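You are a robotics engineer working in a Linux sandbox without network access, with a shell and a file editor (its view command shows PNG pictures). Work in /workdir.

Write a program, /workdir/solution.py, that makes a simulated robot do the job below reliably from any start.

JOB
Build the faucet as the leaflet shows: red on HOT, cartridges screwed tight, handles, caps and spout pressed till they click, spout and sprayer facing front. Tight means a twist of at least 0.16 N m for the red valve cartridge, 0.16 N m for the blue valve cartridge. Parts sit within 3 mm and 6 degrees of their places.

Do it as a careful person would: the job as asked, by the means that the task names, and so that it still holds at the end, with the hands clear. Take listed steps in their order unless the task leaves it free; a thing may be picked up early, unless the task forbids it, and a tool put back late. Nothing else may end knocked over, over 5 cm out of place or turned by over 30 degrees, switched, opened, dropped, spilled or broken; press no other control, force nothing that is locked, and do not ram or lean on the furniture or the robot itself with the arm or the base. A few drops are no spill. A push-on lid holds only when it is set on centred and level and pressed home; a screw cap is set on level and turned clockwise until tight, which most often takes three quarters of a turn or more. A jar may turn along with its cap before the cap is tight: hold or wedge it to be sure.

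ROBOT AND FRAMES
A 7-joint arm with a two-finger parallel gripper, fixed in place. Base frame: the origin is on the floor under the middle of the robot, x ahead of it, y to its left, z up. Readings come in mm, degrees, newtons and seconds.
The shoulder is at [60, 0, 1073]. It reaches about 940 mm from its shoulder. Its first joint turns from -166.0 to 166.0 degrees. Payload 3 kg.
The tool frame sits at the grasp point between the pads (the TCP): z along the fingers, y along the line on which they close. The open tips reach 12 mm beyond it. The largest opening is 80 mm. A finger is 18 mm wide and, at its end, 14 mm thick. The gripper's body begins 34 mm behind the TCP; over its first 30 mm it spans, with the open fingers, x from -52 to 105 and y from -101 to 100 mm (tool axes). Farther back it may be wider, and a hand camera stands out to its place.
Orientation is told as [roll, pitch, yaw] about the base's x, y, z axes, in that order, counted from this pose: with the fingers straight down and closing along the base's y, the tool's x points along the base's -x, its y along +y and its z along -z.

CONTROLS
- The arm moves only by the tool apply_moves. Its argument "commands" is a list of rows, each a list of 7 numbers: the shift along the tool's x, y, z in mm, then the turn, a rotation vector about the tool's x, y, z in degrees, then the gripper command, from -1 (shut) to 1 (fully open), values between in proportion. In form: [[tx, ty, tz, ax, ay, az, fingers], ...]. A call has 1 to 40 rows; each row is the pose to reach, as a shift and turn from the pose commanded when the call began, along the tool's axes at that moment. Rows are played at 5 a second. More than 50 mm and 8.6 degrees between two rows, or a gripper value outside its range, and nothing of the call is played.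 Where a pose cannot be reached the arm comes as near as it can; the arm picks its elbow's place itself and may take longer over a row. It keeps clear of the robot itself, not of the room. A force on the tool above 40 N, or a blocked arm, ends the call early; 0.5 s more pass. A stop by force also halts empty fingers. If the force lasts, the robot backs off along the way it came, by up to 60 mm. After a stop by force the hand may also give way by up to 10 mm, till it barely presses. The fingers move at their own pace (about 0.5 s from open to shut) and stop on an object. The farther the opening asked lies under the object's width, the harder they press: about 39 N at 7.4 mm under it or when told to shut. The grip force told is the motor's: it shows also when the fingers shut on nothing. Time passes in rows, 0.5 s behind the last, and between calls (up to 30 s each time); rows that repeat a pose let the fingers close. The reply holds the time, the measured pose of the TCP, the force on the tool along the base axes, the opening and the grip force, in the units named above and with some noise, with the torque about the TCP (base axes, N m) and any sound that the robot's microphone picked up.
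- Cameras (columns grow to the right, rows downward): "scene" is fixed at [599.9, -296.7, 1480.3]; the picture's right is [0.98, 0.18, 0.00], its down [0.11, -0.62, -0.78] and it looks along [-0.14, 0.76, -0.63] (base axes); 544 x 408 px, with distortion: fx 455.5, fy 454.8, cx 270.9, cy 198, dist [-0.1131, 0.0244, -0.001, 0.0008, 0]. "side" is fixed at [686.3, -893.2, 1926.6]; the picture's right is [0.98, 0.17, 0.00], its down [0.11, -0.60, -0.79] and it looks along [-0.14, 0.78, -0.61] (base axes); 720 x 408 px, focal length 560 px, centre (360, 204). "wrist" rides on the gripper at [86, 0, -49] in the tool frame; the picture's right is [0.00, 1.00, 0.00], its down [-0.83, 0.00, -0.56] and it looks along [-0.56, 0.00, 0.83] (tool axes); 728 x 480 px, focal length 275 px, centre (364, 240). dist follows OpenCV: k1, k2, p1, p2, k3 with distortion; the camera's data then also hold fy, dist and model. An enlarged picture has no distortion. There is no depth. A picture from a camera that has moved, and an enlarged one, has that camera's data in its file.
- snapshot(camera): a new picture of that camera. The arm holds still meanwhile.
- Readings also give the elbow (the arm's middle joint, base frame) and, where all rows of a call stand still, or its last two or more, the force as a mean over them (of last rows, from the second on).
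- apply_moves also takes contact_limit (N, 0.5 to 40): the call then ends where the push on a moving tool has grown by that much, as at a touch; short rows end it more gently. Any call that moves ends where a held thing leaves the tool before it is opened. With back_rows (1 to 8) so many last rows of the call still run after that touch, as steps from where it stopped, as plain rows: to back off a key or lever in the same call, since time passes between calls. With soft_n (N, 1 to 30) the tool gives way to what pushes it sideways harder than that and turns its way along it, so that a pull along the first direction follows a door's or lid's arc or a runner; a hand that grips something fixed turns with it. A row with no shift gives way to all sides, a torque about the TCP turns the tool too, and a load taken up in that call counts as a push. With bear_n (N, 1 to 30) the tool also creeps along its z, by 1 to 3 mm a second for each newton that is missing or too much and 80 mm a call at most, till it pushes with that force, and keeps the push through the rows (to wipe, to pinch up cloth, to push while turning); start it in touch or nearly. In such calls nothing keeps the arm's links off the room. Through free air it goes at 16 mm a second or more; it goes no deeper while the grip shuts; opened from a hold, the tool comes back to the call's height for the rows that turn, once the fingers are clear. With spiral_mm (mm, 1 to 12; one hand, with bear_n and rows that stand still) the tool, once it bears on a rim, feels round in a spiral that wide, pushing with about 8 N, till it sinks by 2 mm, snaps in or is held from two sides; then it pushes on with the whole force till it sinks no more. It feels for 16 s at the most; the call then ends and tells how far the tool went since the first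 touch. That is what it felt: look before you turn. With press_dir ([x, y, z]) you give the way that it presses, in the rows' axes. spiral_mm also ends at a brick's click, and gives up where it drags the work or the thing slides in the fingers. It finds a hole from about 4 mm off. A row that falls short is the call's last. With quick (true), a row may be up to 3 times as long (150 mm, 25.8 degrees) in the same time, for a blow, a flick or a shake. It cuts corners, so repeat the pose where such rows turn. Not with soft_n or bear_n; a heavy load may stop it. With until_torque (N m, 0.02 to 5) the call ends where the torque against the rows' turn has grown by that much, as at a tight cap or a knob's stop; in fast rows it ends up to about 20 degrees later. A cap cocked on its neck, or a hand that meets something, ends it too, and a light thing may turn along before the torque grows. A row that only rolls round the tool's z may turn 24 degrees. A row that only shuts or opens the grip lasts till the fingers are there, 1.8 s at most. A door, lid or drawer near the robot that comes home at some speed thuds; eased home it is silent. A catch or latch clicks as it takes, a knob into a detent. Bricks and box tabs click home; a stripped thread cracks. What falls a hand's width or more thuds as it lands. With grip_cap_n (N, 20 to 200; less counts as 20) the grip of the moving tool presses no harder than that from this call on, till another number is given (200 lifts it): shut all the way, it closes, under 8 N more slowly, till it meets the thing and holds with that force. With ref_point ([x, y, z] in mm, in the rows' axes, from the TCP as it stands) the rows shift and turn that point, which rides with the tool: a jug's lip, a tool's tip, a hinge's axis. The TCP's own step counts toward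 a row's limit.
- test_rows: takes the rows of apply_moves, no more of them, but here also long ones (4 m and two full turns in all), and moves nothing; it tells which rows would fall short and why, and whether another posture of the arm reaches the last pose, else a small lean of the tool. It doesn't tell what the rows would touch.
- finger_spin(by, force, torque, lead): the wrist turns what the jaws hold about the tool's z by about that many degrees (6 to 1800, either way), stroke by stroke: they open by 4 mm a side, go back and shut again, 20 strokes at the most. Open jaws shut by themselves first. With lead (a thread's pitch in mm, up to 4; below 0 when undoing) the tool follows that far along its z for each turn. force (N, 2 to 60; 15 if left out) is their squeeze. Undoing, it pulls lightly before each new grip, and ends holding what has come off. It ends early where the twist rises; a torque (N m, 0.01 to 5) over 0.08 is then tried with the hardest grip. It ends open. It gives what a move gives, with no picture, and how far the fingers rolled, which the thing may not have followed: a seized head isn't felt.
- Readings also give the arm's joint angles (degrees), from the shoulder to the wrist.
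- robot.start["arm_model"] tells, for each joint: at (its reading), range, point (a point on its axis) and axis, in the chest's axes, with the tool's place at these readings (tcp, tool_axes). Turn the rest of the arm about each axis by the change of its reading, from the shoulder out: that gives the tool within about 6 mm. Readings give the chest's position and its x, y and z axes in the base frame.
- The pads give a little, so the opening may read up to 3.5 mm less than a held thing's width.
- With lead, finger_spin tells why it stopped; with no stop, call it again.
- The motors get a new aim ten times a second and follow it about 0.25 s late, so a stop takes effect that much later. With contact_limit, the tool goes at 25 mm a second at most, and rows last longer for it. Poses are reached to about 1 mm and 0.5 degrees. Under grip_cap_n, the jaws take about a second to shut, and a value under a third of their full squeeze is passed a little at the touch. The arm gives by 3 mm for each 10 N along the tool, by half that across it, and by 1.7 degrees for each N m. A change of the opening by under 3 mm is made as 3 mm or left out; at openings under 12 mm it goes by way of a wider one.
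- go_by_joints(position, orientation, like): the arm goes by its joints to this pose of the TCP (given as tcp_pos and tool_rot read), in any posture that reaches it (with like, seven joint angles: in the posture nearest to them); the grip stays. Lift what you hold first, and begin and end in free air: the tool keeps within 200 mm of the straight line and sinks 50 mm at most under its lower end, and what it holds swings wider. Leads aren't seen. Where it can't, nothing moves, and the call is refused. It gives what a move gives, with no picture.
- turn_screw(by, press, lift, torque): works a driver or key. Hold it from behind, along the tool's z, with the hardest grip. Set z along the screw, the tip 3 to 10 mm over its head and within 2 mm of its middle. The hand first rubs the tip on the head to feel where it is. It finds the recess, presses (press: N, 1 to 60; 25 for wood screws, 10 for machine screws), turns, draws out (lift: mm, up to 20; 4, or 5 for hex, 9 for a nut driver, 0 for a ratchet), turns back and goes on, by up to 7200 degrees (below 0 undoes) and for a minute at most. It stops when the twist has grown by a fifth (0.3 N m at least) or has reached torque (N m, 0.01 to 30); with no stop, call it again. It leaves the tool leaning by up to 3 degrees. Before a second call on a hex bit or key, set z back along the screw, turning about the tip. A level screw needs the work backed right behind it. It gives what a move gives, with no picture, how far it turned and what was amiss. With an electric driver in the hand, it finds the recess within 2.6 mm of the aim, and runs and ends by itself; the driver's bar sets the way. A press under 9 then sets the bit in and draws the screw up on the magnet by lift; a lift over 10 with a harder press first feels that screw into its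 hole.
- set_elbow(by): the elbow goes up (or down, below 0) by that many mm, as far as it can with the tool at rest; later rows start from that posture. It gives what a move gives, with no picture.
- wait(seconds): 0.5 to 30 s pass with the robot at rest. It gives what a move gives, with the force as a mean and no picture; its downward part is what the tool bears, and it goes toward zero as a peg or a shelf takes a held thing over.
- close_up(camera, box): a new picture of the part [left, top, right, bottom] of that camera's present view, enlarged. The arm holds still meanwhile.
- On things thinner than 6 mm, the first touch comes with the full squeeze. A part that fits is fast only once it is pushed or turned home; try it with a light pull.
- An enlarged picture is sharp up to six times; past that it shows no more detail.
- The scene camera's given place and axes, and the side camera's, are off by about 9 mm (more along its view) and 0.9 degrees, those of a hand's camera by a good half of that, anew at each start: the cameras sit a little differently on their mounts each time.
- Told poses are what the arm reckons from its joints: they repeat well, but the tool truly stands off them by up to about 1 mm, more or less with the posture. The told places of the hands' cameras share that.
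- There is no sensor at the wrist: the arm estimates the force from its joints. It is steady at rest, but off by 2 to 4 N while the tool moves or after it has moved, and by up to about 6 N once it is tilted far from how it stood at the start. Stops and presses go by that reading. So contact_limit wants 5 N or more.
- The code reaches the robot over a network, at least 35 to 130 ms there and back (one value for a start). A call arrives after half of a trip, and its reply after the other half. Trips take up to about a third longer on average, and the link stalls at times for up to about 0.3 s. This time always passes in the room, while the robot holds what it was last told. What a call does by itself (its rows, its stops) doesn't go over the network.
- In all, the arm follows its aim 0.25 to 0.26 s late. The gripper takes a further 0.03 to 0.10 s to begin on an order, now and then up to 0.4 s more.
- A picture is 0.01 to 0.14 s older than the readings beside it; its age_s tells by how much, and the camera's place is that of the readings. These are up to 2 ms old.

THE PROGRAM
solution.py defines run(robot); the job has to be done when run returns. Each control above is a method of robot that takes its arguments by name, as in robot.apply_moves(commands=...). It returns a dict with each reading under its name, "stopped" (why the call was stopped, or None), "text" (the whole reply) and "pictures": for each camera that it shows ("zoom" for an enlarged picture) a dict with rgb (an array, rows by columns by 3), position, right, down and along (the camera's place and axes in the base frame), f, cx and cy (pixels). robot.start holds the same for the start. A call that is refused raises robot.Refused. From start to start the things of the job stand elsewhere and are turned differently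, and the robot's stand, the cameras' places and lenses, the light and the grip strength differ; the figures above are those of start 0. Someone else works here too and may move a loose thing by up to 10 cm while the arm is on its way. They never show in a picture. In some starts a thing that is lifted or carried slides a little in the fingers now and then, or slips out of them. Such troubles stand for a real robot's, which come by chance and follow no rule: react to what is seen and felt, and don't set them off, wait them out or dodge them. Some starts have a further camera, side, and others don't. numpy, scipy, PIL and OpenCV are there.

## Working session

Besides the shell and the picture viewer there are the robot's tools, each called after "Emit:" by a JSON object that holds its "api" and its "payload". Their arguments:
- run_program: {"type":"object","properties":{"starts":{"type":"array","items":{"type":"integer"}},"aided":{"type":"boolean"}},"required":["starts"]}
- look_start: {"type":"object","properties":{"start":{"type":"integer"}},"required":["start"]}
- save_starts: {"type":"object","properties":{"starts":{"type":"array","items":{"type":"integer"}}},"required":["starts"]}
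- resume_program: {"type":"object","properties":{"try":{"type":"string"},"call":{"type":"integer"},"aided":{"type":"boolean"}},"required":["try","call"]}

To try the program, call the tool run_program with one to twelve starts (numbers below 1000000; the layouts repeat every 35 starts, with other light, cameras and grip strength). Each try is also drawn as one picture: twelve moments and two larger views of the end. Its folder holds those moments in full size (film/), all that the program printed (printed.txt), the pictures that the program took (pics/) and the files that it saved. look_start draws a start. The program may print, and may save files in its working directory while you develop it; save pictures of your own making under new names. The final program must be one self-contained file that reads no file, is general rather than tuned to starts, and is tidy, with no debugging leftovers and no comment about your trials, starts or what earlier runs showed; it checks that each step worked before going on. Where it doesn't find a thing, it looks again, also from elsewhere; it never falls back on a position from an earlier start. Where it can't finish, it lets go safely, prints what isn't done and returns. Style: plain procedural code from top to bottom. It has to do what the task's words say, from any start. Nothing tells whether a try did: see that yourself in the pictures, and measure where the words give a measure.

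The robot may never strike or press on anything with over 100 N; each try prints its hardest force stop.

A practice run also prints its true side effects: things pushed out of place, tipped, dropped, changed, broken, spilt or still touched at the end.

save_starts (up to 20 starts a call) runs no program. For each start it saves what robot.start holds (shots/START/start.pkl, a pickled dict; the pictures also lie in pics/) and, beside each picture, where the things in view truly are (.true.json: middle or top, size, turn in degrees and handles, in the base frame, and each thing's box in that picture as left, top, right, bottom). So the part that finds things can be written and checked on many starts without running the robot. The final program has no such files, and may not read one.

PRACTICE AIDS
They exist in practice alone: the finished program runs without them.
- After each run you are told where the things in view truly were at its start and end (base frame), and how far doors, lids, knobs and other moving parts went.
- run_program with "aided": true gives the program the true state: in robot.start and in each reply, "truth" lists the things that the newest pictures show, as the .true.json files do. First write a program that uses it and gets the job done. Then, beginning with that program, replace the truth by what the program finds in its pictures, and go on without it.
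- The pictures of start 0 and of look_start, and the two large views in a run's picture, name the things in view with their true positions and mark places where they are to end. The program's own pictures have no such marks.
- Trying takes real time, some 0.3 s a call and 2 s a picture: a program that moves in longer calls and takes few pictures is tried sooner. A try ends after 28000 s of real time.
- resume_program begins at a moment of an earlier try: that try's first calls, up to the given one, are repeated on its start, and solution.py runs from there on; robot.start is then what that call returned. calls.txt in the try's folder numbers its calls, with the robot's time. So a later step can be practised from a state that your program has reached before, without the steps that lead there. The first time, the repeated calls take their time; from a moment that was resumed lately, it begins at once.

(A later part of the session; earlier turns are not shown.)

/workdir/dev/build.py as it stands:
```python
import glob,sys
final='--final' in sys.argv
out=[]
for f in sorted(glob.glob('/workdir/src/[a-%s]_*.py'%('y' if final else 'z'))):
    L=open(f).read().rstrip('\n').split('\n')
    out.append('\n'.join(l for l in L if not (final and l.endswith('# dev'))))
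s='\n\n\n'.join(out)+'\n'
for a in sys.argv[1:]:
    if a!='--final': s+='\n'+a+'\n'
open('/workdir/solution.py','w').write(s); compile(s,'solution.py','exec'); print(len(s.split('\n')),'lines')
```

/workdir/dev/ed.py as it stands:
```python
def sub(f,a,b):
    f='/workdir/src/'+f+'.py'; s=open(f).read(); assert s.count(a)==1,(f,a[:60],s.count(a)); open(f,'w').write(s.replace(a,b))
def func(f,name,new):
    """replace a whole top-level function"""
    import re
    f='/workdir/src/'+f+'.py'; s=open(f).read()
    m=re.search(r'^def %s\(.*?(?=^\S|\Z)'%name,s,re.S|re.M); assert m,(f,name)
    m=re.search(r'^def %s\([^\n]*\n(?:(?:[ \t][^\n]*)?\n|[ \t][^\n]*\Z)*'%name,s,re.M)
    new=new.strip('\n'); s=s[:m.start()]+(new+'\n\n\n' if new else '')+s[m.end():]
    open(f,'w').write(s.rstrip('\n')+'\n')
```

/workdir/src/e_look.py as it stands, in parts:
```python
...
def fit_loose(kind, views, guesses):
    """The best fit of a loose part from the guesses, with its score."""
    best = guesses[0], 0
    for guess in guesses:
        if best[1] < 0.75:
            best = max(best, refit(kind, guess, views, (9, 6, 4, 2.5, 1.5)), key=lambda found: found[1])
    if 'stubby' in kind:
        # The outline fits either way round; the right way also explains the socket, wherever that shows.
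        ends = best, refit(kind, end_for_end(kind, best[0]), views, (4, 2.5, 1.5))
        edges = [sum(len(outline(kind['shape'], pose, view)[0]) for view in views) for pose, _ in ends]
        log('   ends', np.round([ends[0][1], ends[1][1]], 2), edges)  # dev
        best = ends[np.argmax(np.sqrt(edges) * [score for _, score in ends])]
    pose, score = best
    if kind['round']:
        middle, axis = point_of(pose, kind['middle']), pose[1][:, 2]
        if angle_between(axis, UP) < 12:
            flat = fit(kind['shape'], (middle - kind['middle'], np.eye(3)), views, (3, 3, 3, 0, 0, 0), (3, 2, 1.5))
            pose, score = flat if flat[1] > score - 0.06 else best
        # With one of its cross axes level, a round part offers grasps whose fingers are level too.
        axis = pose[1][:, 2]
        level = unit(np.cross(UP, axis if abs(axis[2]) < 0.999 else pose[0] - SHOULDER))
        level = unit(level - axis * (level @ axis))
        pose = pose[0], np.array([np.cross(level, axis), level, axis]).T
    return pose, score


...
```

```bash
cd /workdir; python3 - <<'E'
import sys; sys.path.insert(0,'dev')
from ed import *
sub('e_look',"flat if flat[1] > score - 0.06 else best","flat if flat[1] > score - 0.12 else best")
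E
grep -v '^      \.\|elbow\|thing \|confirm' runs/030_start63/log.txt | awk '/===== sprayer/,0' | cut -c1-170; grep "^scene" runs/030_start63/log.txt
```

```text
===== sprayer 140 724.5
   v093_inspect.jpg sprayer score 0.57 foot [665.8 358.9 752.6] tilt 0.2 [-0.  0.  1.]
   PLAN sprayer cost 1 grip [ 0.  0. 98.] w26 lean 0 final
   hold moved [0.2 1.4]
   v096_hold.jpg sprayer score 0.70 foot [664.6 359.  802.9] tilt 0.7
   placing cost 0.0 lean 1
TROUBLE the sprayer slipped out of the fingers
body [380.8 554.  751.8] [  0.    0.  -44.9] board [353. 526. 752.] [  0.    0.  -44.6]
   v097_inspect.jpg sprayer score 0.79 foot [616.  381.  762.7] tilt 79.4 [-0.88 -0.43  0.18]
   PLAN sprayer cost 112 grip [ 0.   4.8 81.3] w26 lean 5 stage [480. 455. 774.] [  -0.    0. -135.]
   hold moved [0.9 1.1]
   v100_hold.jpg sprayer score 0.70 foot [616.1 380.4 812.1] tilt 79.9
   placing cost 56.0 lean 75
   site moved [0.35 0.14 0.  ] 0.7
   scene 0.23
   hold moved [7.3 3.9]
   v102_hold.jpg sprayer score 0.49 foot [483.5 450.  829. ] tilt 3.4
   aim 17.3 4.0 94.0
   site moved [-0.13  0.2   0.  ] 0.55
   scene 0.28
   hold moved [4.4 2.1]
   v104_hold.jpg sprayer score 0.54 foot [483.5 452.4 813.5] tilt 2.3
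   aim 2.3 2.4 114.0
   miss [0.6 0. ]
   sunk to 30.4 of 25.7
   site moved [-0.27  0.14  0.  ] 0.43
   scene 0.29
   hold moved [2.1 0.8]
   v106_hold.jpg sprayer score 0.44 foot [480.2 457.2 810.5] tilt 1.2
   aim 1.4 1.2 110.0
   miss [0.3 0.5]
   sunk to 29.6 of 25.7
   miss [2.7 1.1]
   sunk to 29.4 of 25.7
   site moved [ 0.2  -0.16  0.  ] 0.63
   scene 0.29
   hold moved [4.6 2.7]
   v108_hold.jpg sprayer score 0.50 foot [484.1 452.5 812.8] tilt 2.4
   aim 3.5 2.4 135.0
   miss [-0.1  0.2]
   sunk to 30.6 of 25.7
   miss [ 0.6 -3.1]
   sunk to 28.5 of 25.7
   site moved [0.34 0.05 0.  ] 0.34
   scene 0.3
   hold moved [6.5 3.4]
   v110_hold.jpg sprayer score 0.70 foot [475.4 458.7 809.8] tilt 3.0
   aim 3.7 3.3 98.0
   miss [ 0.2 -0.5]
   sunk to 3.6 of 25.7
   borne to 3.5
   borne to 3.5
   borne to 3.1
   site moved [-0.34  0.19  0.  ] 0.79
   scene 0.33
   hold moved [2.1 2.1]
   v112_hold.jpg sprayer score 0.59 foot [478.9 456.9 811.3] tilt 2.1
   aim 1.4 2.1 76.0
   miss [-0.4  0.1]
   sunk to 4.3 of 25.7
   borne to 4.3
   borne to 4.2
   borne to 4.3
TROUBLE the sprayer would not go down
   placing cost 76.0 lean 77
   site moved [ 0.32 -0.09  0.  ] 0.69
   scene 0.16
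   hold moved [3.4 3.6]
   v114_hold.jpg sprayer score 0.61 foot [480.4 455.2 823. ] tilt 1.4
   aim 11.3 3.2 92.0
   site moved [-0.04 -0.06  0.  ] 0.73
   scene 0.17
   hold moved [2.  2.1]
   v116_hold.jpg sprayer score 0.55 foot [479.2 454.8 809.2] tilt 2.0
   aim 3.5 2.2 112.0
   miss [ 0. -0.]
   sunk to 1.6 of 25.7
body [381.2 554.4 751.8] [  0.    0.  -44.9] board [353. 526. 752.] [  0.    0.  -44.6]
   v117_inspect.jpg sprayer score 0.50 foot [480.2 455.  774. ] tilt 0.2 [0. 0. 1.]
   PLAN sprayer cost 25 grip [ 0.   0.3 98. ] w26 lean 5 final
   hold moved [2.9 1.9]
   v120_hold.jpg sprayer score 0.60 foot [478.  457.8 812.5] tilt 1.8
   placing cost 5.0 lean 3
   site moved [-0.27 -0.1   0.  ] 0.74
   scene 0.21
   hold moved [3.3 1. ]
   v122_hold.jpg sprayer score 0.72 foot [482.6 457.9 827.3] tilt 1.2
   aim 15.5 1.2 5.0
   site moved [-0.02 -0.1   0.  ] 0.69
   scene 0.13
   hold moved [0.3 0.2]
   v124_hold.jpg sprayer score 0.71 foot [480.6 455.8 811.9] tilt 0.3
   aim 0.5 0.3 5.0
   miss [-0.1 -0.2]
   sunk to 0.6 of 25.7
   v125_seated.jpg sprayer score 0.63 foot [480.2 455.6 775.1] tilt 0.5 [-0.   0.3  1. ] [-0.5  0.1 -0.9]
END cpu 100
scene 0.54 [-12.4   2.1 -18.7  -0.2  -0.2   0.8]
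```

```bash
cd /workdir; python3 dev/build.py; awk 'length>120 && !/# dev$/' src/[a-f]*.py
```

```text
1859 lines
```

Emit:
{"api": "run_program", "payload": {"starts": [58,70,71,73,74,75,78,79,80,81,82,83]}}

```text
start 58: the program ran to its end; ended at 828 s after 410 calls; force stops 0; side effects: none; picture: runs/034_start58/film.png
truly, at the start (base frame, mm): faucet body middle [496.0, 435.0, 792.0], turned -45.0 degrees; valve cover middle [458.0, 316.0, 770.0], turned 38.0 degrees; valve cover middle [417.0, 238.0, 770.0], turned 31.0 degrees; spout collar middle [259.0, 426.0, 761.0], turned -56.0 degrees; side sprayer middle [772.0, 230.0, 808.0], turned -45.0 degrees; red valve cartridge middle [356.0, 634.0, 778.0], turned -45.0 degrees; red ringed handle middle [249.0, 508.0, 771.0], turned -45.0 degrees; red index cap middle [322.0, 433.0, 759.0], turned -45.0 degrees; blue valve cartridge middle [693.0, 293.0, 778.0], turned -45.0 degrees; blue ringed handle middle [565.0, 188.0, 771.0], turned -45.0 degrees; blue index cap middle [491.0, 262.0, 759.0], turned -45.0 degrees; gooseneck spout middle [263.0, 698.0, 860.0], turned -46.0 degrees
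truly, at the end (base frame, mm): faucet body middle [495.0, 435.0, 792.0], turned -45.0 degrees; valve cover middle [400.0, 531.0, 806.0], turned 53.0 degrees; valve cover middle [541.0, 389.0, 806.0], turned 33.0 degrees; spout collar middle [471.0, 459.0, 797.0], turned -23.0 degrees; side sprayer middle [588.0, 330.0, 830.0], turned -45.0 degrees; red valve cartridge middle [400.0, 531.0, 815.0], turned -95.0 degrees; red ringed handle middle [400.0, 531.0, 844.0], turned -60.0 degrees; red index cap middle [400.0, 531.0, 863.0], turned -46.0 degrees; blue valve cartridge middle [541.0, 389.0, 815.0], turned -2.0 degrees; blue ringed handle middle [541.0, 389.0, 844.0], turned -44.0 degrees; blue index cap middle [541.0, 389.0, 863.0], turned -36.0 degrees; gooseneck spout middle [430.0, 420.0, 916.0], turned -46.0 degrees; gray kit board middle [467.0, 407.0, 763.0], turned -45.0 degrees

start 70: the program ran to its end; ended at 815 s after 432 calls; force stops 0; side effects: none; picture: runs/034_start70/film.png
truly, at the start (base frame, mm): faucet body middle [549.0, 473.0, 792.0], turned -46.0 degrees; valve cover middle [240.0, 472.0, 764.0], turned 133.0 degrees; valve cover middle [477.0, 382.0, 770.0], turned -149.0 degrees; spout collar middle [243.0, 610.0, 761.0], turned 36.0 degrees; side sprayer middle [822.0, 264.0, 808.0], turned -46.0 degrees; red valve cartridge middle [412.0, 674.0, 778.0], turned -46.0 degrees; red ringed handle middle [303.0, 549.0, 771.0], turned -46.0 degrees; red index cap middle [383.0, 455.0, 759.0], turned 20.0 degrees; blue valve cartridge middle [744.0, 327.0, 778.0], turned -46.0 degrees; blue ringed handle middle [614.0, 224.0, 771.0], turned -46.0 degrees; blue index cap middle [554.0, 258.0, 759.0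], turned -126.0 degrees; gooseneck spout middle [320.0, 739.0, 860.0], turned -46.0 degrees; gray kit board middle [520.0, 445.0, 763.0], turned -46.0 degrees
truly, at the end (base frame, mm): faucet body middle [549.0, 473.0, 792.0], turned -46.0 degrees; valve cover middle [593.0, 425.0, 806.0], turned 82.0 degrees; valve cover middle [455.0, 570.0, 806.0], turned -124.0 degrees; spout collar middle [525.0, 498.0, 797.0], turned 75.0 degrees; side sprayer middle [640.0, 366.0, 830.0], turned -46.0 degrees; red valve cartridge middle [455.0, 570.0, 815.0], turned -141.0 degrees; red ringed handle middle [455.0, 570.0, 844.0], turned -56.0 degrees; red index cap middle [455.0, 570.0, 863.0], turned -5.0 degrees; blue valve cartridge middle [593.0, 426.0, 815.0], turned 29.0 degrees; blue ringed handle middle [593.0, 426.0, 844.0], turned -32.0 degrees; blue index cap middle [593.0, 426.0, 863.0], turned -116.0 degrees; gooseneck spout middle [484.0, 458.0, 916.0], turned -46.0 degrees; gray kit board middle [520.0, 445.0, 763.0], turned -46.0 degrees

start 71: the program ran to its end; ended at 836 s after 413 calls; force stops 0; side effects: none; picture: runs/034_start71/film.png
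truly, at the start (base frame, mm): faucet body middle [453.0, -356.0, 792.0], turned -137.0 degrees; valve cover middle [356.0, -201.0, 770.0], turned 132.0 degrees; valve cover middle [109.0, -451.0, 770.0], turned 11.0 degrees; spout collar middle [648.0, -314.0, 761.0], turned -156.0 degrees; side sprayer middle [241.0, -626.0, 808.0], turned -137.0 degrees; red valve cartridge middle [631.0, -221.0, 767.0], turned -165.0 degrees; red ringed handle middle [532.0, -111.0, 771.0], turned -137.0 degrees; red index cap middle [455.0, -183.0, 759.0], turned -137.0 degrees; blue valve cartridge middle [305.0, -549.0, 778.0], turned -137.0 degrees; blue ringed handle middle [203.0, -418.0, 771.0], turned -137.0 degrees; blue index cap middle [274.0, -370.0, 759.0], turned -13.0 degrees; gooseneck spout middle [722.0, -130.0, 860.0], turned -137.0 degrees; gray kit board middle [426.0, -327.0, 763.0], turned -137.0 degrees; faucet leaflet middle [586.0, -639.0, 873.0], turned -130.0 degrees
truly, at the end (base frame, mm): faucet body middle [453.0, -355.0, 792.0], turned -137.0 degrees; valve cover middle [551.0, -264.0, 806.0], turned 138.0 degrees; valve cover middle [405.0, -400.0, 806.0], turned 36.0 degrees; spout collar middle [478.0, -331.0, 797.0], turned -76.0 degrees; side sprayer middle [345.0, -445.0, 830.0], turned -138.0 degrees; red valve cartridge middle [551.0, -263.0, 815.0], turned 91.0 degrees; red ringed handle middle [551.0, -263.0, 844.0], turned -151.0 degrees; red index cap middle [551.0, -263.0, 863.0], turned -143.0 degrees; blue valve cartridge middle [405.0, -400.0, 815.0], turned -92.0 degrees; blue ringed handle middle [405.0, -400.0, 844.0], turned -116.0 degrees; blue index cap middle [405.0, -400.0, 863.0], turned -19.0 degrees; gooseneck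 spout middle [439.0, -290.0, 916.0], turned -136.0 degrees; gray kit board middle [426.0, -327.0, 763.0], turned -137.0 degrees; faucet leaflet middle [586.0, -639.0, 873.0], turned -130.0 degrees

start 73: the program ran to its end; ended at 786 s after 390 calls; force stops 0; side effects: none; picture: runs/034_start73/film.png
truly, at the start (base frame, mm): faucet body middle [446.0, 626.0, 792.0], turned -44.0 degrees; valve cover middle [58.0, 728.0, 770.0], turned -67.0 degrees; valve cover middle [461.0, 231.0, 770.0], turned -83.0 degrees; spout collar middle [106.0, 537.0, 759.0], turned 84.0 degrees; side sprayer middle [689.0, 361.0, 808.0], turned -42.0 degrees; red valve cartridge middle [252.0, 743.0, 778.0], turned -42.0 degrees; red ringed handle middle [152.0, 611.0, 771.0], turned -42.0 degrees; red index cap middle [177.0, 565.0, 759.0], turned -63.0 degrees; blue valve cartridge middle [607.0, 419.0, 778.0], turned -42.0 degrees; blue ringed handle middle [484.0, 307.0, 771.0], turned -42.0 degrees; blue index cap middle [407.0, 378.0, 759.0], turned -42.0 degrees; gooseneck spout middle [157.0, 802.0, 860.0], turned -43.0 degrees; gray kit board middle [375.0, 522.0, 763.0], turned -42.0 degrees
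truly, at the end (base frame, mm): faucet body middle [446.0, 626.0, 792.0], turned -44.0 degrees; valve cover middle [349.0, 720.0, 806.0], turned -12.0 degrees; valve cover middle [493.0, 582.0, 806.0], turned -74.0 degrees; spout collar middle [421.0, 650.0, 797.0], turned -41.0 degrees; side sprayer middle [542.0, 525.0, 830.0], turned -44.0 degrees; red valve cartridge middle [348.0, 719.0, 815.0], turned -97.0 degrees; red ringed handle middle [348.0, 719.0, 844.0], turned -57.0 degrees; red index cap middle [348.0, 719.0, 863.0], turned -12.0 degrees; blue valve cartridge middle [493.0, 582.0, 815.0], turned 64.0 degrees; blue ringed handle middle [493.0, 582.0, 844.0], turned -28.0 degrees; blue index cap middle [493.0, 582.0, 863.0], turned -36.0 degrees; gooseneck spout middle [382.0, 609.0, 916.0], turned -44.0 degrees; gray kit board middle [376.0, 522.0, 763.0], turned -42.0 degrees

start 74: the program ran to its end; ended at 752 s after 388 calls; force stops 0; side effects: none; picture: runs/034_start74/film.png
truly, at the start (base frame, mm): faucet body middle [670.0, 60.0, 792.0], turned -90.0 degrees; valve cover middle [553.0, 388.0, 770.0], turned -176.0 degrees; valve cover middle [770.0, -46.0, 770.0], turned 65.0 degrees; spout collar middle [530.0, 22.0, 761.0], turned 93.0 degrees; side sprayer middle [721.0, -280.0, 808.0], turned -90.0 degrees; red valve cartridge middle [711.0, 300.0, 778.0], turned -90.0 degrees; red ringed handle middle [543.0, 305.0, 771.0], turned 81.0 degrees; red index cap middle [531.0, 199.0, 759.0], turned 65.0 degrees; blue valve cartridge middle [709.0, -180.0, 778.0], turned -90.0 degrees; blue ringed handle middle [544.0, -164.0, 771.0], turned -90.0 degrees; blue index cap middle [545.0, -59.0, 759.0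], turned -90.0 degrees; gooseneck spout middle [691.0, 411.0, 860.0], turned -91.0 degrees
truly, at the end (base frame, mm): faucet body middle [670.0, 60.0, 792.0], turned -90.0 degrees; valve cover middle [670.0, 195.0, 806.0], turned -150.0 degrees; valve cover middle [670.0, -6.0, 806.0], turned 56.0 degrees; spout collar middle [669.0, 94.0, 797.0], turned 139.0 degrees; side sprayer middle [661.0, -80.0, 830.0], turned -91.0 degrees; red valve cartridge middle [670.0, 195.0, 815.0], turned -141.0 degrees; red ringed handle middle [670.0, 195.0, 844.0], turned 66.0 degrees; red index cap middle [670.0, 195.0, 863.0], turned 60.0 degrees; blue valve cartridge middle [669.0, -5.0, 815.0], turned -45.0 degrees; blue ringed handle middle [669.0, -5.0, 844.0], turned -70.0 degrees; blue index cap middle [669.0, -5.0, 863.0], turned -84.0 degrees; gooseneck spout middle [613.0, 95.0, 916.0], turned -90.0 degrees; gray kit board middle [630.0, 60.0, 763.0], turned -90.0 degrees

start 75: the program ran to its end; ended at 879 s after 434 calls; force stops 0; side effects: none; picture: runs/034_start75/film.png
truly, at the start (base frame, mm): faucet body middle [575.0, 48.0, 792.0], turned -90.0 degrees; valve cover middle [597.0, 462.0, 770.0], turned -161.0 degrees; valve cover middle [413.0, -264.0, 770.0], turned 132.0 degrees; spout collar middle [382.0, 248.0, 761.0], turned -60.0 degrees; side sprayer middle [629.0, -292.0, 808.0], turned -90.0 degrees; red valve cartridge middle [614.0, 288.0, 778.0], turned -90.0 degrees; red ringed handle middle [449.0, 272.0, 771.0], turned -90.0 degrees; red index cap middle [448.0, 198.0, 759.0], turned 106.0 degrees; blue valve cartridge middle [616.0, -192.0, 778.0], turned -90.0 degrees; blue ringed handle middle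 [451.0, -178.0, 771.0], turned -90.0 degrees; blue index cap middle [451.0, -73.0, 759.0], turned -90.0 degrees; gooseneck spout middle [592.0, 398.0, 860.0], turned -90.0 degrees; gray kit board middle [535.0, 48.0, 763.0], turned -90.0 degrees
truly, at the end (base frame, mm): faucet body middle [574.0, 48.0, 792.0], turned -90.0 degrees; valve cover middle [574.0, 183.0, 806.0], turned -72.0 degrees; valve cover middle [574.0, -16.0, 806.0], turned 152.0 degrees; spout collar middle [574.0, 82.0, 797.0], turned -65.0 degrees; side sprayer middle [567.0, -93.0, 830.0], turned -89.0 degrees; red valve cartridge middle [574.0, 183.0, 815.0], turned -175.0 degrees; red ringed handle middle [574.0, 183.0, 844.0], turned -80.0 degrees; red index cap middle [574.0, 183.0, 863.0], turned 114.0 degrees; blue valve cartridge middle [575.0, -17.0, 815.0], turned 15.0 degrees; blue ringed handle middle [575.0, -17.0, 844.0], turned -70.0 degrees; blue index cap middle [575.0, -17.0, 863.0], turned -80.0 degrees; gooseneck spout middle [517.0, 83.0, 916.0], turned -90.0 degrees; gray kit board middle [535.0, 48.0, 763.0], turned -90.0 degrees; faucet leaflet middle [860.0, 46.0, 873.0], turned -99.0 degrees

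start 78: the program ran to its end; ended at 968 s after 459 calls; force stops 0; side effects: none; picture: runs/034_start78/film.png
truly, at the start (base frame, mm): faucet body middle [719.0, -91.0, 792.0], turned -88.0 degrees; valve cover middle [720.0, 380.0, 766.0], turned 166.0 degrees; valve cover middle [630.0, -380.0, 770.0], turned -114.0 degrees; spout collar middle [503.0, -160.0, 761.0], turned 175.0 degrees; side sprayer middle [734.0, -393.0, 808.0], turned -91.0 degrees; red valve cartridge middle [729.0, 187.0, 778.0], turned -91.0 degrees; red ringed handle middle [564.0, 174.0, 771.0], turned -91.0 degrees; red index cap middle [573.0, 110.0, 759.0], turned -141.0 degrees; blue valve cartridge middle [743.0, -321.0, 765.0], turned -89.0 degrees; blue ringed handle middle [559.0, -276.0, 771.0], turned -91.0 degrees; blue index cap middle [563.0, -187.0, 759.0], turned -55.0 degrees; gooseneck spout middle [709.0, 297.0, 860.0], turned -91.0 degrees; gray kit board middle [646.0, -52.0, 763.0], turned -91.0 degrees
truly, at the end (base frame, mm): faucet body middle [718.0, -91.0, 792.0], turned -88.0 degrees; valve cover middle [713.0, 45.0, 806.0], turned 45.0 degrees; valve cover middle [721.0, -156.0, 806.0], turned -134.0 degrees; spout collar middle [716.0, -56.0, 797.0], turned -180.0 degrees; side sprayer middle [716.0, -231.0, 830.0], turned -87.0 degrees; red valve cartridge middle [713.0, 44.0, 815.0], turned -145.0 degrees; red ringed handle middle [713.0, 44.0, 844.0], turned -105.0 degrees; red index cap middle [713.0, 44.0, 863.0], turned -152.0 degrees; blue valve cartridge middle [721.0, -156.0, 815.0], turned -171.0 degrees; blue ringed handle middle [721.0, -156.0, 844.0], turned -76.0 degrees; blue index cap middle [721.0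, -156.0, 863.0], turned -49.0 degrees; gooseneck spout middle [660.0, -58.0, 916.0], turned -88.0 degrees; gray kit board middle [646.0, -52.0, 763.0], turned -91.0 degrees

start 79: the program ran to its end; ended at 811 s after 387 calls; force stops 0; side effects: none; picture: runs/034_start79/film.png
truly, at the start (base frame, mm): faucet body middle [614.0, -438.0, 792.0], turned 33.0 degrees; valve cover middle [721.0, -93.0, 770.0], turned -165.0 degrees; valve cover middle [338.0, -433.0, 770.0], turned -103.0 degrees; spout collar middle [360.0, -603.0, 761.0], turned -171.0 degrees; side sprayer middle [424.0, -700.0, 808.0], turned -133.0 degrees; red valve cartridge middle [807.0, -264.0, 778.0], turned -133.0 degrees; red ringed handle middle [676.0, -164.0, 771.0], turned -133.0 degrees; red index cap middle [634.0, -224.0, 759.0], turned 85.0 degrees; blue valve cartridge middle [483.0, -618.0, 778.0], turned -133.0 degrees; blue ringed handle middle [371.0, -496.0, 771.0], turned -133.0 degrees; blue index cap middle [442.0, -418.0, 759.0], turned -133.0 degrees; gooseneck spout middle [867.0, -169.0, 860.0], turned -133.0 degrees; gray kit board middle [586.0, -387.0, 763.0], turned -133.0 degrees
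truly, at the end (base frame, mm): faucet body middle [613.0, -438.0, 792.0], turned 33.0 degrees; valve cover middle [667.0, -402.0, 806.0], turned 169.0 degrees; valve cover middle [500.0, -511.0, 806.0], turned -77.0 degrees; spout collar middle [583.0, -457.0, 797.0], turned -117.0 degrees; side sprayer middle [735.0, -368.0, 830.0], turned 33.0 degrees; red valve cartridge middle [500.0, -511.0, 815.0], turned 169.0 degrees; red ringed handle middle [500.0, -511.0, 844.0], turned -167.0 degrees; red index cap middle [500.0, -511.0, 863.0], turned 53.0 degrees; blue valve cartridge middle [668.0, -402.0, 815.0], turned -31.0 degrees; blue ringed handle middle [668.0, -402.0, 845.0], turned -108.0 degrees; blue index cap middle [668.0, -402.0, 863.0], turned -116.0 degrees; gooseneck spout middle [615.0, -504.0, 916.0], turned 33.0 degrees; gray kit board middle [586.0, -387.0, 763.0], turned -133.0 degrees

start 80: the program ran to its end; ended at 939 s after 485 calls; force stops 0; side effects: none; picture: runs/034_start80/film.png
truly, at the start (base frame, mm): faucet body middle [550.0, 568.0, 792.0], turned 136.0 degrees; valve cover middle [333.0, 707.0, 770.0], turned 118.0 degrees; valve cover middle [785.0, 283.0, 770.0], turned 91.0 degrees; spout collar middle [466.0, 330.0, 756.0], turned -62.0 degrees; side sprayer middle [786.0, 383.0, 808.0], turned 98.0 degrees; red valve cartridge middle [370.0, 779.0, 778.0], turned -44.0 degrees; red ringed handle middle [261.0, 628.0, 771.0], turned -6.0 degrees; red index cap middle [343.0, 577.0, 759.0], turned -44.0 degrees; blue valve cartridge middle [717.0, 447.0, 778.0], turned -44.0 degrees; blue ringed handle middle [592.0, 339.0, 771.0], turned -44.0 degrees; blue index cap middle [516.0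, 411.0, 759.0], turned -44.0 degrees; gooseneck spout middle [276.0, 841.0, 860.0], turned -44.0 degrees; gray kit board middle [488.0, 556.0, 763.0], turned -44.0 degrees
truly, at the end (base frame, mm): faucet body middle [549.0, 567.0, 792.0], turned 136.0 degrees; valve cover middle [503.0, 612.0, 806.0], turned 130.0 degrees; valve cover middle [647.0, 475.0, 806.0], turned 31.0 degrees; spout collar middle [575.0, 543.0, 797.0], turned -139.0 degrees; side sprayer middle [453.0, 669.0, 830.0], turned 136.0 degrees; red valve cartridge middle [647.0, 474.0, 815.0], turned -98.0 degrees; red ringed handle middle [647.0, 474.0, 844.0], turned -41.0 degrees; red index cap middle [647.0, 474.0, 863.0], turned -69.0 degrees; blue valve cartridge middle [502.0, 612.0, 815.0], turned 67.0 degrees; blue ringed handle middle [502.0, 612.0, 844.0], turned -24.0 degrees; blue index cap middle [502.0, 612.0, 863.0], turned -32.0 degrees; gooseneck spout middle [614.0, 584.0, 916.0], turned 137.0 degrees; gray kit board middle [488.0, 556.0, 763.0], turned -44.0 degrees

start 81: the program ran to its end; ended at 1057 s after 530 calls; force stops 0; side effects: none; picture: runs/034_start81/film.png
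truly, at the start (base frame, mm): faucet body middle [672.0, 50.0, 792.0], turned -89.0 degrees; valve cover middle [479.0, 176.0, 770.0], turned -37.0 degrees; valve cover middle [803.0, -218.0, 770.0], turned 173.0 degrees; spout collar middle [479.0, 27.0, 761.0], turned 94.0 degrees; side sprayer middle [732.0, -288.0, 808.0], turned -89.0 degrees; red valve cartridge middle [687.0, 297.0, 767.0], turned 157.0 degrees; red ringed handle middle [555.0, 272.0, 771.0], turned -155.0 degrees; red index cap middle [559.0, 169.0, 759.0], turned -143.0 degrees; blue valve cartridge middle [718.0, -189.0, 778.0], turned -89.0 degrees; blue ringed handle middle [553.0, -178.0, 771.0], turned -89.0 degrees; blue index cap middle [550.0, -73.0, 759.0], turned -89.0 degrees; gooseneck spout middle [683.0, 401.0, 860.0], turned -89.0 degrees; gray kit board middle [632.0, 49.0, 763.0], turned -89.0 degrees
truly, at the end (base frame, mm): faucet body middle [671.0, 50.0, 792.0], turned -89.0 degrees; valve cover middle [668.0, 185.0, 806.0], turned -42.0 degrees; valve cover middle [674.0, -14.0, 806.0], turned 138.0 degrees; spout collar middle [671.0, 85.0, 797.0], turned 109.0 degrees; side sprayer middle [667.0, -90.0, 830.0], turned -89.0 degrees; red valve cartridge middle [668.0, 185.0, 815.0], turned -45.0 degrees; red ringed handle middle [668.0, 185.0, 844.0], turned -165.0 degrees; red index cap middle [668.0, 185.0, 863.0], turned -143.0 degrees; blue valve cartridge middle [673.0, -15.0, 815.0], turned 16.0 degrees; blue ringed handle middle [673.0, -15.0, 844.0], turned -68.0 degrees; blue index cap middle [673.0, -15.0, 863.0], turned -85.0 degrees; gooseneck spout middle [614.0, 84.0, 916.0], turned -89.0 degrees; gray kit board middle [632.0, 49.0, 763.0],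 turned -89.0 degrees

start 82: the program ran to its end; ended at 811 s after 406 calls; force stops 0; side effects: none; picture: runs/034_start82/film.png
truly, at the start (base frame, mm): faucet body middle [351.0, 512.0, 792.0], turned -45.0 degrees; valve cover middle [232.0, 456.0, 770.0], turned -52.0 degrees; valve cover middle [268.0, 401.0, 770.0], turned -51.0 degrees; spout collar middle [56.0, 525.0, 761.0], turned -15.0 degrees; side sprayer middle [630.0, 311.0, 808.0], turned -45.0 degrees; red valve cartridge middle [208.0, 709.0, 778.0], turned -45.0 degrees; red ringed handle middle [122.0, 583.0, 771.0], turned -173.0 degrees; red index cap middle [178.0, 508.0, 759.0], turned -45.0 degrees; blue valve cartridge middle [550.0, 372.0, 778.0], turned -45.0 degrees; blue ringed handle middle [424.0, 265.0, 771.0], turned -45.0 degrees; blue index cap middle [365.0, 319.0, 759.0], turned -62.0 degrees; gooseneck spout middle [115.0, 772.0, 860.0], turned -45.0 degrees; gray kit board middle [323.0, 484.0, 763.0], turned -45.0 degrees
truly, at the end (base frame, mm): faucet body middle [351.0, 512.0, 792.0], turned -45.0 degrees; valve cover middle [255.0, 607.0, 806.0], turned -46.0 degrees; valve cover middle [398.0, 466.0, 806.0], turned -36.0 degrees; spout collar middle [327.0, 536.0, 797.0], turned -16.0 degrees; side sprayer middle [446.0, 408.0, 830.0], turned -44.0 degrees; red valve cartridge middle [255.0, 607.0, 815.0], turned -80.0 degrees; red ringed handle middle [255.0, 607.0, 844.0], turned 131.0 degrees; red index cap middle [255.0, 607.0, 863.0], turned -49.0 degrees; blue valve cartridge middle [397.0, 466.0, 815.0], turned 15.0 degrees; blue ringed handle middle [397.0, 466.0, 844.0], turned -24.0 degrees; blue index cap middle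 [397.0, 466.0, 863.0], turned -53.0 degrees; gooseneck spout middle [286.0, 496.0, 916.0], turned -45.0 degrees; gray kit board middle [323.0, 484.0, 763.0], turned -45.0 degrees

start 83: the program ran to its end; ended at 302 s after 180 calls; force stops 0; side effects: none; picture: runs/034_start83/film.png
truly, at the start (base frame, mm): faucet body middle [664.0, 43.0, 792.0], turned 109.0 degrees; valve cover middle [417.0, 40.0, 765.0], turned 83.0 degrees; valve cover middle [634.0, -364.0, 770.0], turned 1.0 degrees; spout collar middle [608.0, 299.0, 761.0], turned 88.0 degrees; side sprayer middle [683.0, -294.0, 808.0], turned -91.0 degrees; red valve cartridge middle [680.0, 286.0, 778.0], turned -91.0 degrees; red ringed handle middle [515.0, 273.0, 771.0], turned -91.0 degrees; red index cap middle [527.0, 189.0, 759.0], turned 103.0 degrees; blue valve cartridge middle [662.0, -163.0, 766.0], turned -23.0 degrees; blue ringed handle middle [508.0, -176.0, 771.0], turned -91.0 degrees; blue index cap middle [516.0, -119.0, 759.0], turned 59.0 degrees; gooseneck spout middle [661.0, 397.0, 860.0], turned -91.0 degrees; gray kit board middle [596.0, 47.0, 763.0], turned -91.0 degrees
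truly, at the end (base frame, mm): faucet body middle [664.0, 43.0, 792.0], turned 109.0 degrees; valve cover middle [417.0, 40.0, 765.0], turned 83.0 degrees; valve cover middle [634.0, -364.0, 770.0], turned 1.0 degrees; spout collar middle [608.0, 299.0, 761.0], turned 88.0 degrees; side sprayer middle [683.0, -294.0, 808.0], turned -91.0 degrees; red valve cartridge middle [852.0, 173.0, 767.0], turned 80.0 degrees; red ringed handle middle [515.0, 273.0, 771.0], turned -91.0 degrees; red index cap middle [527.0, 189.0, 759.0], turned 103.0 degrees; blue valve cartridge middle [662.0, -165.0, 766.0], turned -112.0 degrees; blue ringed handle middle [508.0, -176.0, 771.0], turned -91.0 degrees; blue index cap middle [516.0, -119.0, 759.0], turned 59.0 degrees; gooseneck spout middle [661.0, 397.0, 860.0], turned -91.0 degrees; gray kit board middle [596.0, 47.0, 763.0], turned -91.0 degrees
Stopped: the red cartridge is not to be seen. Not done: red cartridge, blue cartridge, valve cover, valve cover, red handle, blue handle, red cap, blue cap, spout collar, spout, sprayer
```

```bash
cd /workdir; python3 dev/s.py 34 | cut -c1-520
```

```text
034_start58 t 827.8 END cpu 64 
  [blue handle 65 L261] v049_confirm 0.00 t0 | !! the blue handle is no longer where it was seen | SURVEY
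  [red cap -135 L328] sunk 4.5/5.5
  [spout collar -35 L423] sunk 18.6/43.5
034_start70 t 814.8 END cpu 47 
  [valve cover 65 L182] v030_inspect 0.72 t20
  [red cap -135 L312] v060_hold 0.00 t0 | !! the red cap slipped out of the fingers | SURVEY
  [blue cap 65 L394] sunk 5.1/5.5
034_start71 t 836.1 END cpu 59 
  [red cartridge -135 L40] v001_inspect 0.85 t84 | plan red cartridge c209 lean9 stage | v005_inspect 0.77 t90 | plan red cartridge c83 lean30 final
034_start73 t 786.0 END cpu 47 
  [spout collar -35 L403] v075_inspect 0.78 t30 | plan spout collar c65 lean37 final
034_start74 t 751.5 END cpu 42 
  [blue cap 65 L342] sunk 4.6/5.5
034_start75 t 878.8 END cpu 98 
  [valve cover -135 L140] room 228.41898040817918 51.1391474243273 | SWING spout 60 51
  [spout -35 L448] !! the spout slipped out of the fingers | SURVEY | hold 8.4/1.4
034_start78 t 967.6 END cpu 106 
  [blue cartridge 65 L90] v011_inspect 0.82 t90 | plan blue cartridge c261 lean0 stage | v014_inspect 0.86 t90 | plan blue cartridge c195 lean8 stage | v018_inspect 0.83 t90 | plan blue cartridge c78 lean45 final
  [valve cover -135 L181] v028_inspect 0.77 t26 | room 253.92419148942685 55.0911465870496 | SWING spout 30 55 | hold 4.5/1.7 | v033_inspect 0.78 t26
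034_start79 t 811.2 END cpu 43 
  [red handle -135 L216] sunk 3.0/15.6
  [blue cap 65 L349] v073_hold 0.41 t0
  [spout collar -35 L392] sunk 21.5/43.5
034_start80 t 939.2 END cpu 68 
  [red cartridge -135 L40] hold 23.4/0.5
  [valve cover 65 L189] v030_inspect 0.07 t86 | SURVEY
  [red handle -135 L247] sunk 13.0/15.6
  [blue handle 65 L299] sunk 13.6/15.6
  [spout collar -35 L430] v076_inspect 0.75 t23 | hold 2.8/6.0 | !! the spout collar can't be put down as it is held | !! the spout collar slipped out of the fingers | SURVEY
  [spout -35 L515] plan spout c69 lean25 stage | hold 4.3/0.9
034_start81 t 1057.2 END cpu 122 
  [red cartridge -135 L38] v001_inspect 0.76 t82 | plan red cartridge c245 lean7 stage | v004_inspect 0.73 t90 | plan red cartridge c87 lean30 final | THUD | !! the red cartridge slipped out of the fingers | SURVEY | v008_inspect 0.80 t90 | plan red cartridge c205 lean7 stage | v012_inspect 0.80 t90 | plan red cartridge c87 lean30 final
  [valve cover 65 L273] v049_seated 0.41 t0
  [blue cap 65 L435] !! the blue cap is not home | SURVEY | SURVEY | v085_inspect 0.30 t90
034_start82 t 810.9 END cpu 59 
  [valve cover 65 L180] v038_seated 0.36 t0
  [red handle -135 L220] v040_confirm 0.04 t0 | !! the red handle is no longer where it was seen | SURVEY
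  [spout -35 L454] hold 4.0/1.2
034_start83 t 302.1 END cpu 50 Stopped: the red cartridge is not to be seen. Not done: red cartridge, blue cartridge, valve cover, valve cover, red handle, blue handle, red cap, blue cap, spout collar, spout, sprayer
  [red cartridge -135 L40] THUD | !! the red cartridge slipped out of the fingers | SURVEY | SURVEY | v005_inspect 0.20 t20 | SURVEY | SURVEY | SURVEY | SURVEY | SURVEY | SURVEY | SURVEY | SURVEY
```

```bash
cd /workdir; grep -n "" runs/034_start83/log.txt | sed -n 38,62p | cut -c1-210; ls runs/034_start83/film; grep -n "red cartridge \[" runs/034_start83/log.txt
```

```text
38:  thing valve cover [417.  40. 766.] tilt 21 0.69
39:scene 0.83 [  1.2   5.9 -11.8   0.2   0.2   1.1]
40:===== red cartridge -135 57.6
41:      . apply 23  t 72.9 [667.7, 265.1, 855.1] F [-0.1, 0.2, -1.0] w 80.1 j [  4  34  19 112  -4  24 -32] [-18  25 -47]  
42:      . apply 20  t 77.6 [713.6, 262.8, 879.9] F [-0.1, 1.0, -0.1] w 80.1 j [23 40 -2 89  1 52 57] [ 0 52 57]  
43:   v001_inspect.jpg red cartridge score 0.58 foot [679.4 286.1 751. ] tilt 0.0 [-0.  0.  1.]
44:   PLAN red cartridge cost 22 grip [ 0.  0. 35.] w27 lean 0 final
45:      . apply 2  t 81.7 [713.4, 262.9, 880.1] F [-0.2, 0.9, -0.2] w 39.0 j [23 40 -2 89  1 52 57] [ 0 52 57]  
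46:      . apply 23  t 87.0 [680.2, 286.7, 831.2] F [-2.0, -0.3, -0.8] w 39.0 j [ 12  42  14  95 -14  44 -37] [  0  44 -45]  
47:   v002_confirm.jpg red cartridge score 0.71 foot [679.3 286.1 750.8] tilt 0.7 True
48:      . apply 2  t 88.0 [678.7, 286.1, 815.5] F [-0.8, 0.0, 0.4] w 39.0 j [ 12  43  14  95 -14  43 -36] [  0  42 -45]  
49:      . apply 8 {'contact_limit': 9} t 90.2 [678.9, 285.6, 786.7] F [0.9, -1.5, 0.6] w 39.0 j [ 13  47  13  94 -15  41 -36] [  0  40 -45]  
50:   v003_confirm.jpg red cartridge score 0.72 foot [679.9 286.3 750.8] tilt 0.7 True
51:      . apply 2  t 91.4 [678.8, 285.4, 786.4] F [0.6, -1.8, 0.5] w 26.0 j [ 13  47  13  94 -15  41 -36] [  0  40 -45]  
52:      . apply 7  t 93.4 [679.9, 286.0, 836.1] F [0.0, -0.2, -3.0] w 26.0 j [ 12  42  15  95 -14  46 -37] [  0  45 -45]  
53:   hold moved [0.3 0.7]
54:   v004_hold.jpg red cartridge score 0.73 foot [680.3 287.1 800.8] tilt 0.6
55:   placing cost 2.0 lean 0
56:      . apply 17  t 95.9 [690.0, 135.2, 897.8] F [0.0, 0.4, -1.6] w 0.0 j [  4  28   9 106  -5  46 -22] [  0  46 -26] stopped in row 8: the held thing left the tool; the commanded pose is now the measured on
57:TROUBLE the red cartridge slipped out of the fingers
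58:      . apply 2  t 97.3 [689.9, 135.5, 897.9] F [0.0, 0.3, -1.5] w 12.0 j [  4  28   9 106  -5  46 -22] [  0  46 -26]  
59:      . apply 6  t 99.0 [665.7, 130.7, 957.3] F [-0.1, 0.3, -1.2] w 12.0 j [  3  19  10 110  -4  50 -23] [ -1  50 -26]  
60:      . apply 6  t 100.8 [665.9, 130.5, 1018.3] F [0.3, -0.1, -2.2] w 12.0 j [  3  15  10 107  -3  58 -24] [  0  58 -26]  
61:      . apply 2  t 102.1 [665.8, 130.4, 1018.1] F [0.3, 0.0, -2.5] w 80.1 j [  3  15  10 107  -3  58 -24] [  0  58 -26]  
62:      . apply 15  t 105.7 [488.0, -138.9, 1089.5] F [-1.9, 0.0, -1.1] w 80.1 j [-13 -18  -4 135  -1  63   1] [ 0 63  0]  
00_0s.png
01_20s.png
02_38s.png
03_58s.png
04_82s.png
05_99s.png
06_125s.png
07_154s.png
08_183s.png
09_223s.png
10_266s.png
11_302s.png
30:  thing red cartridge [680. 286. 776.] tilt 1 0.70
```

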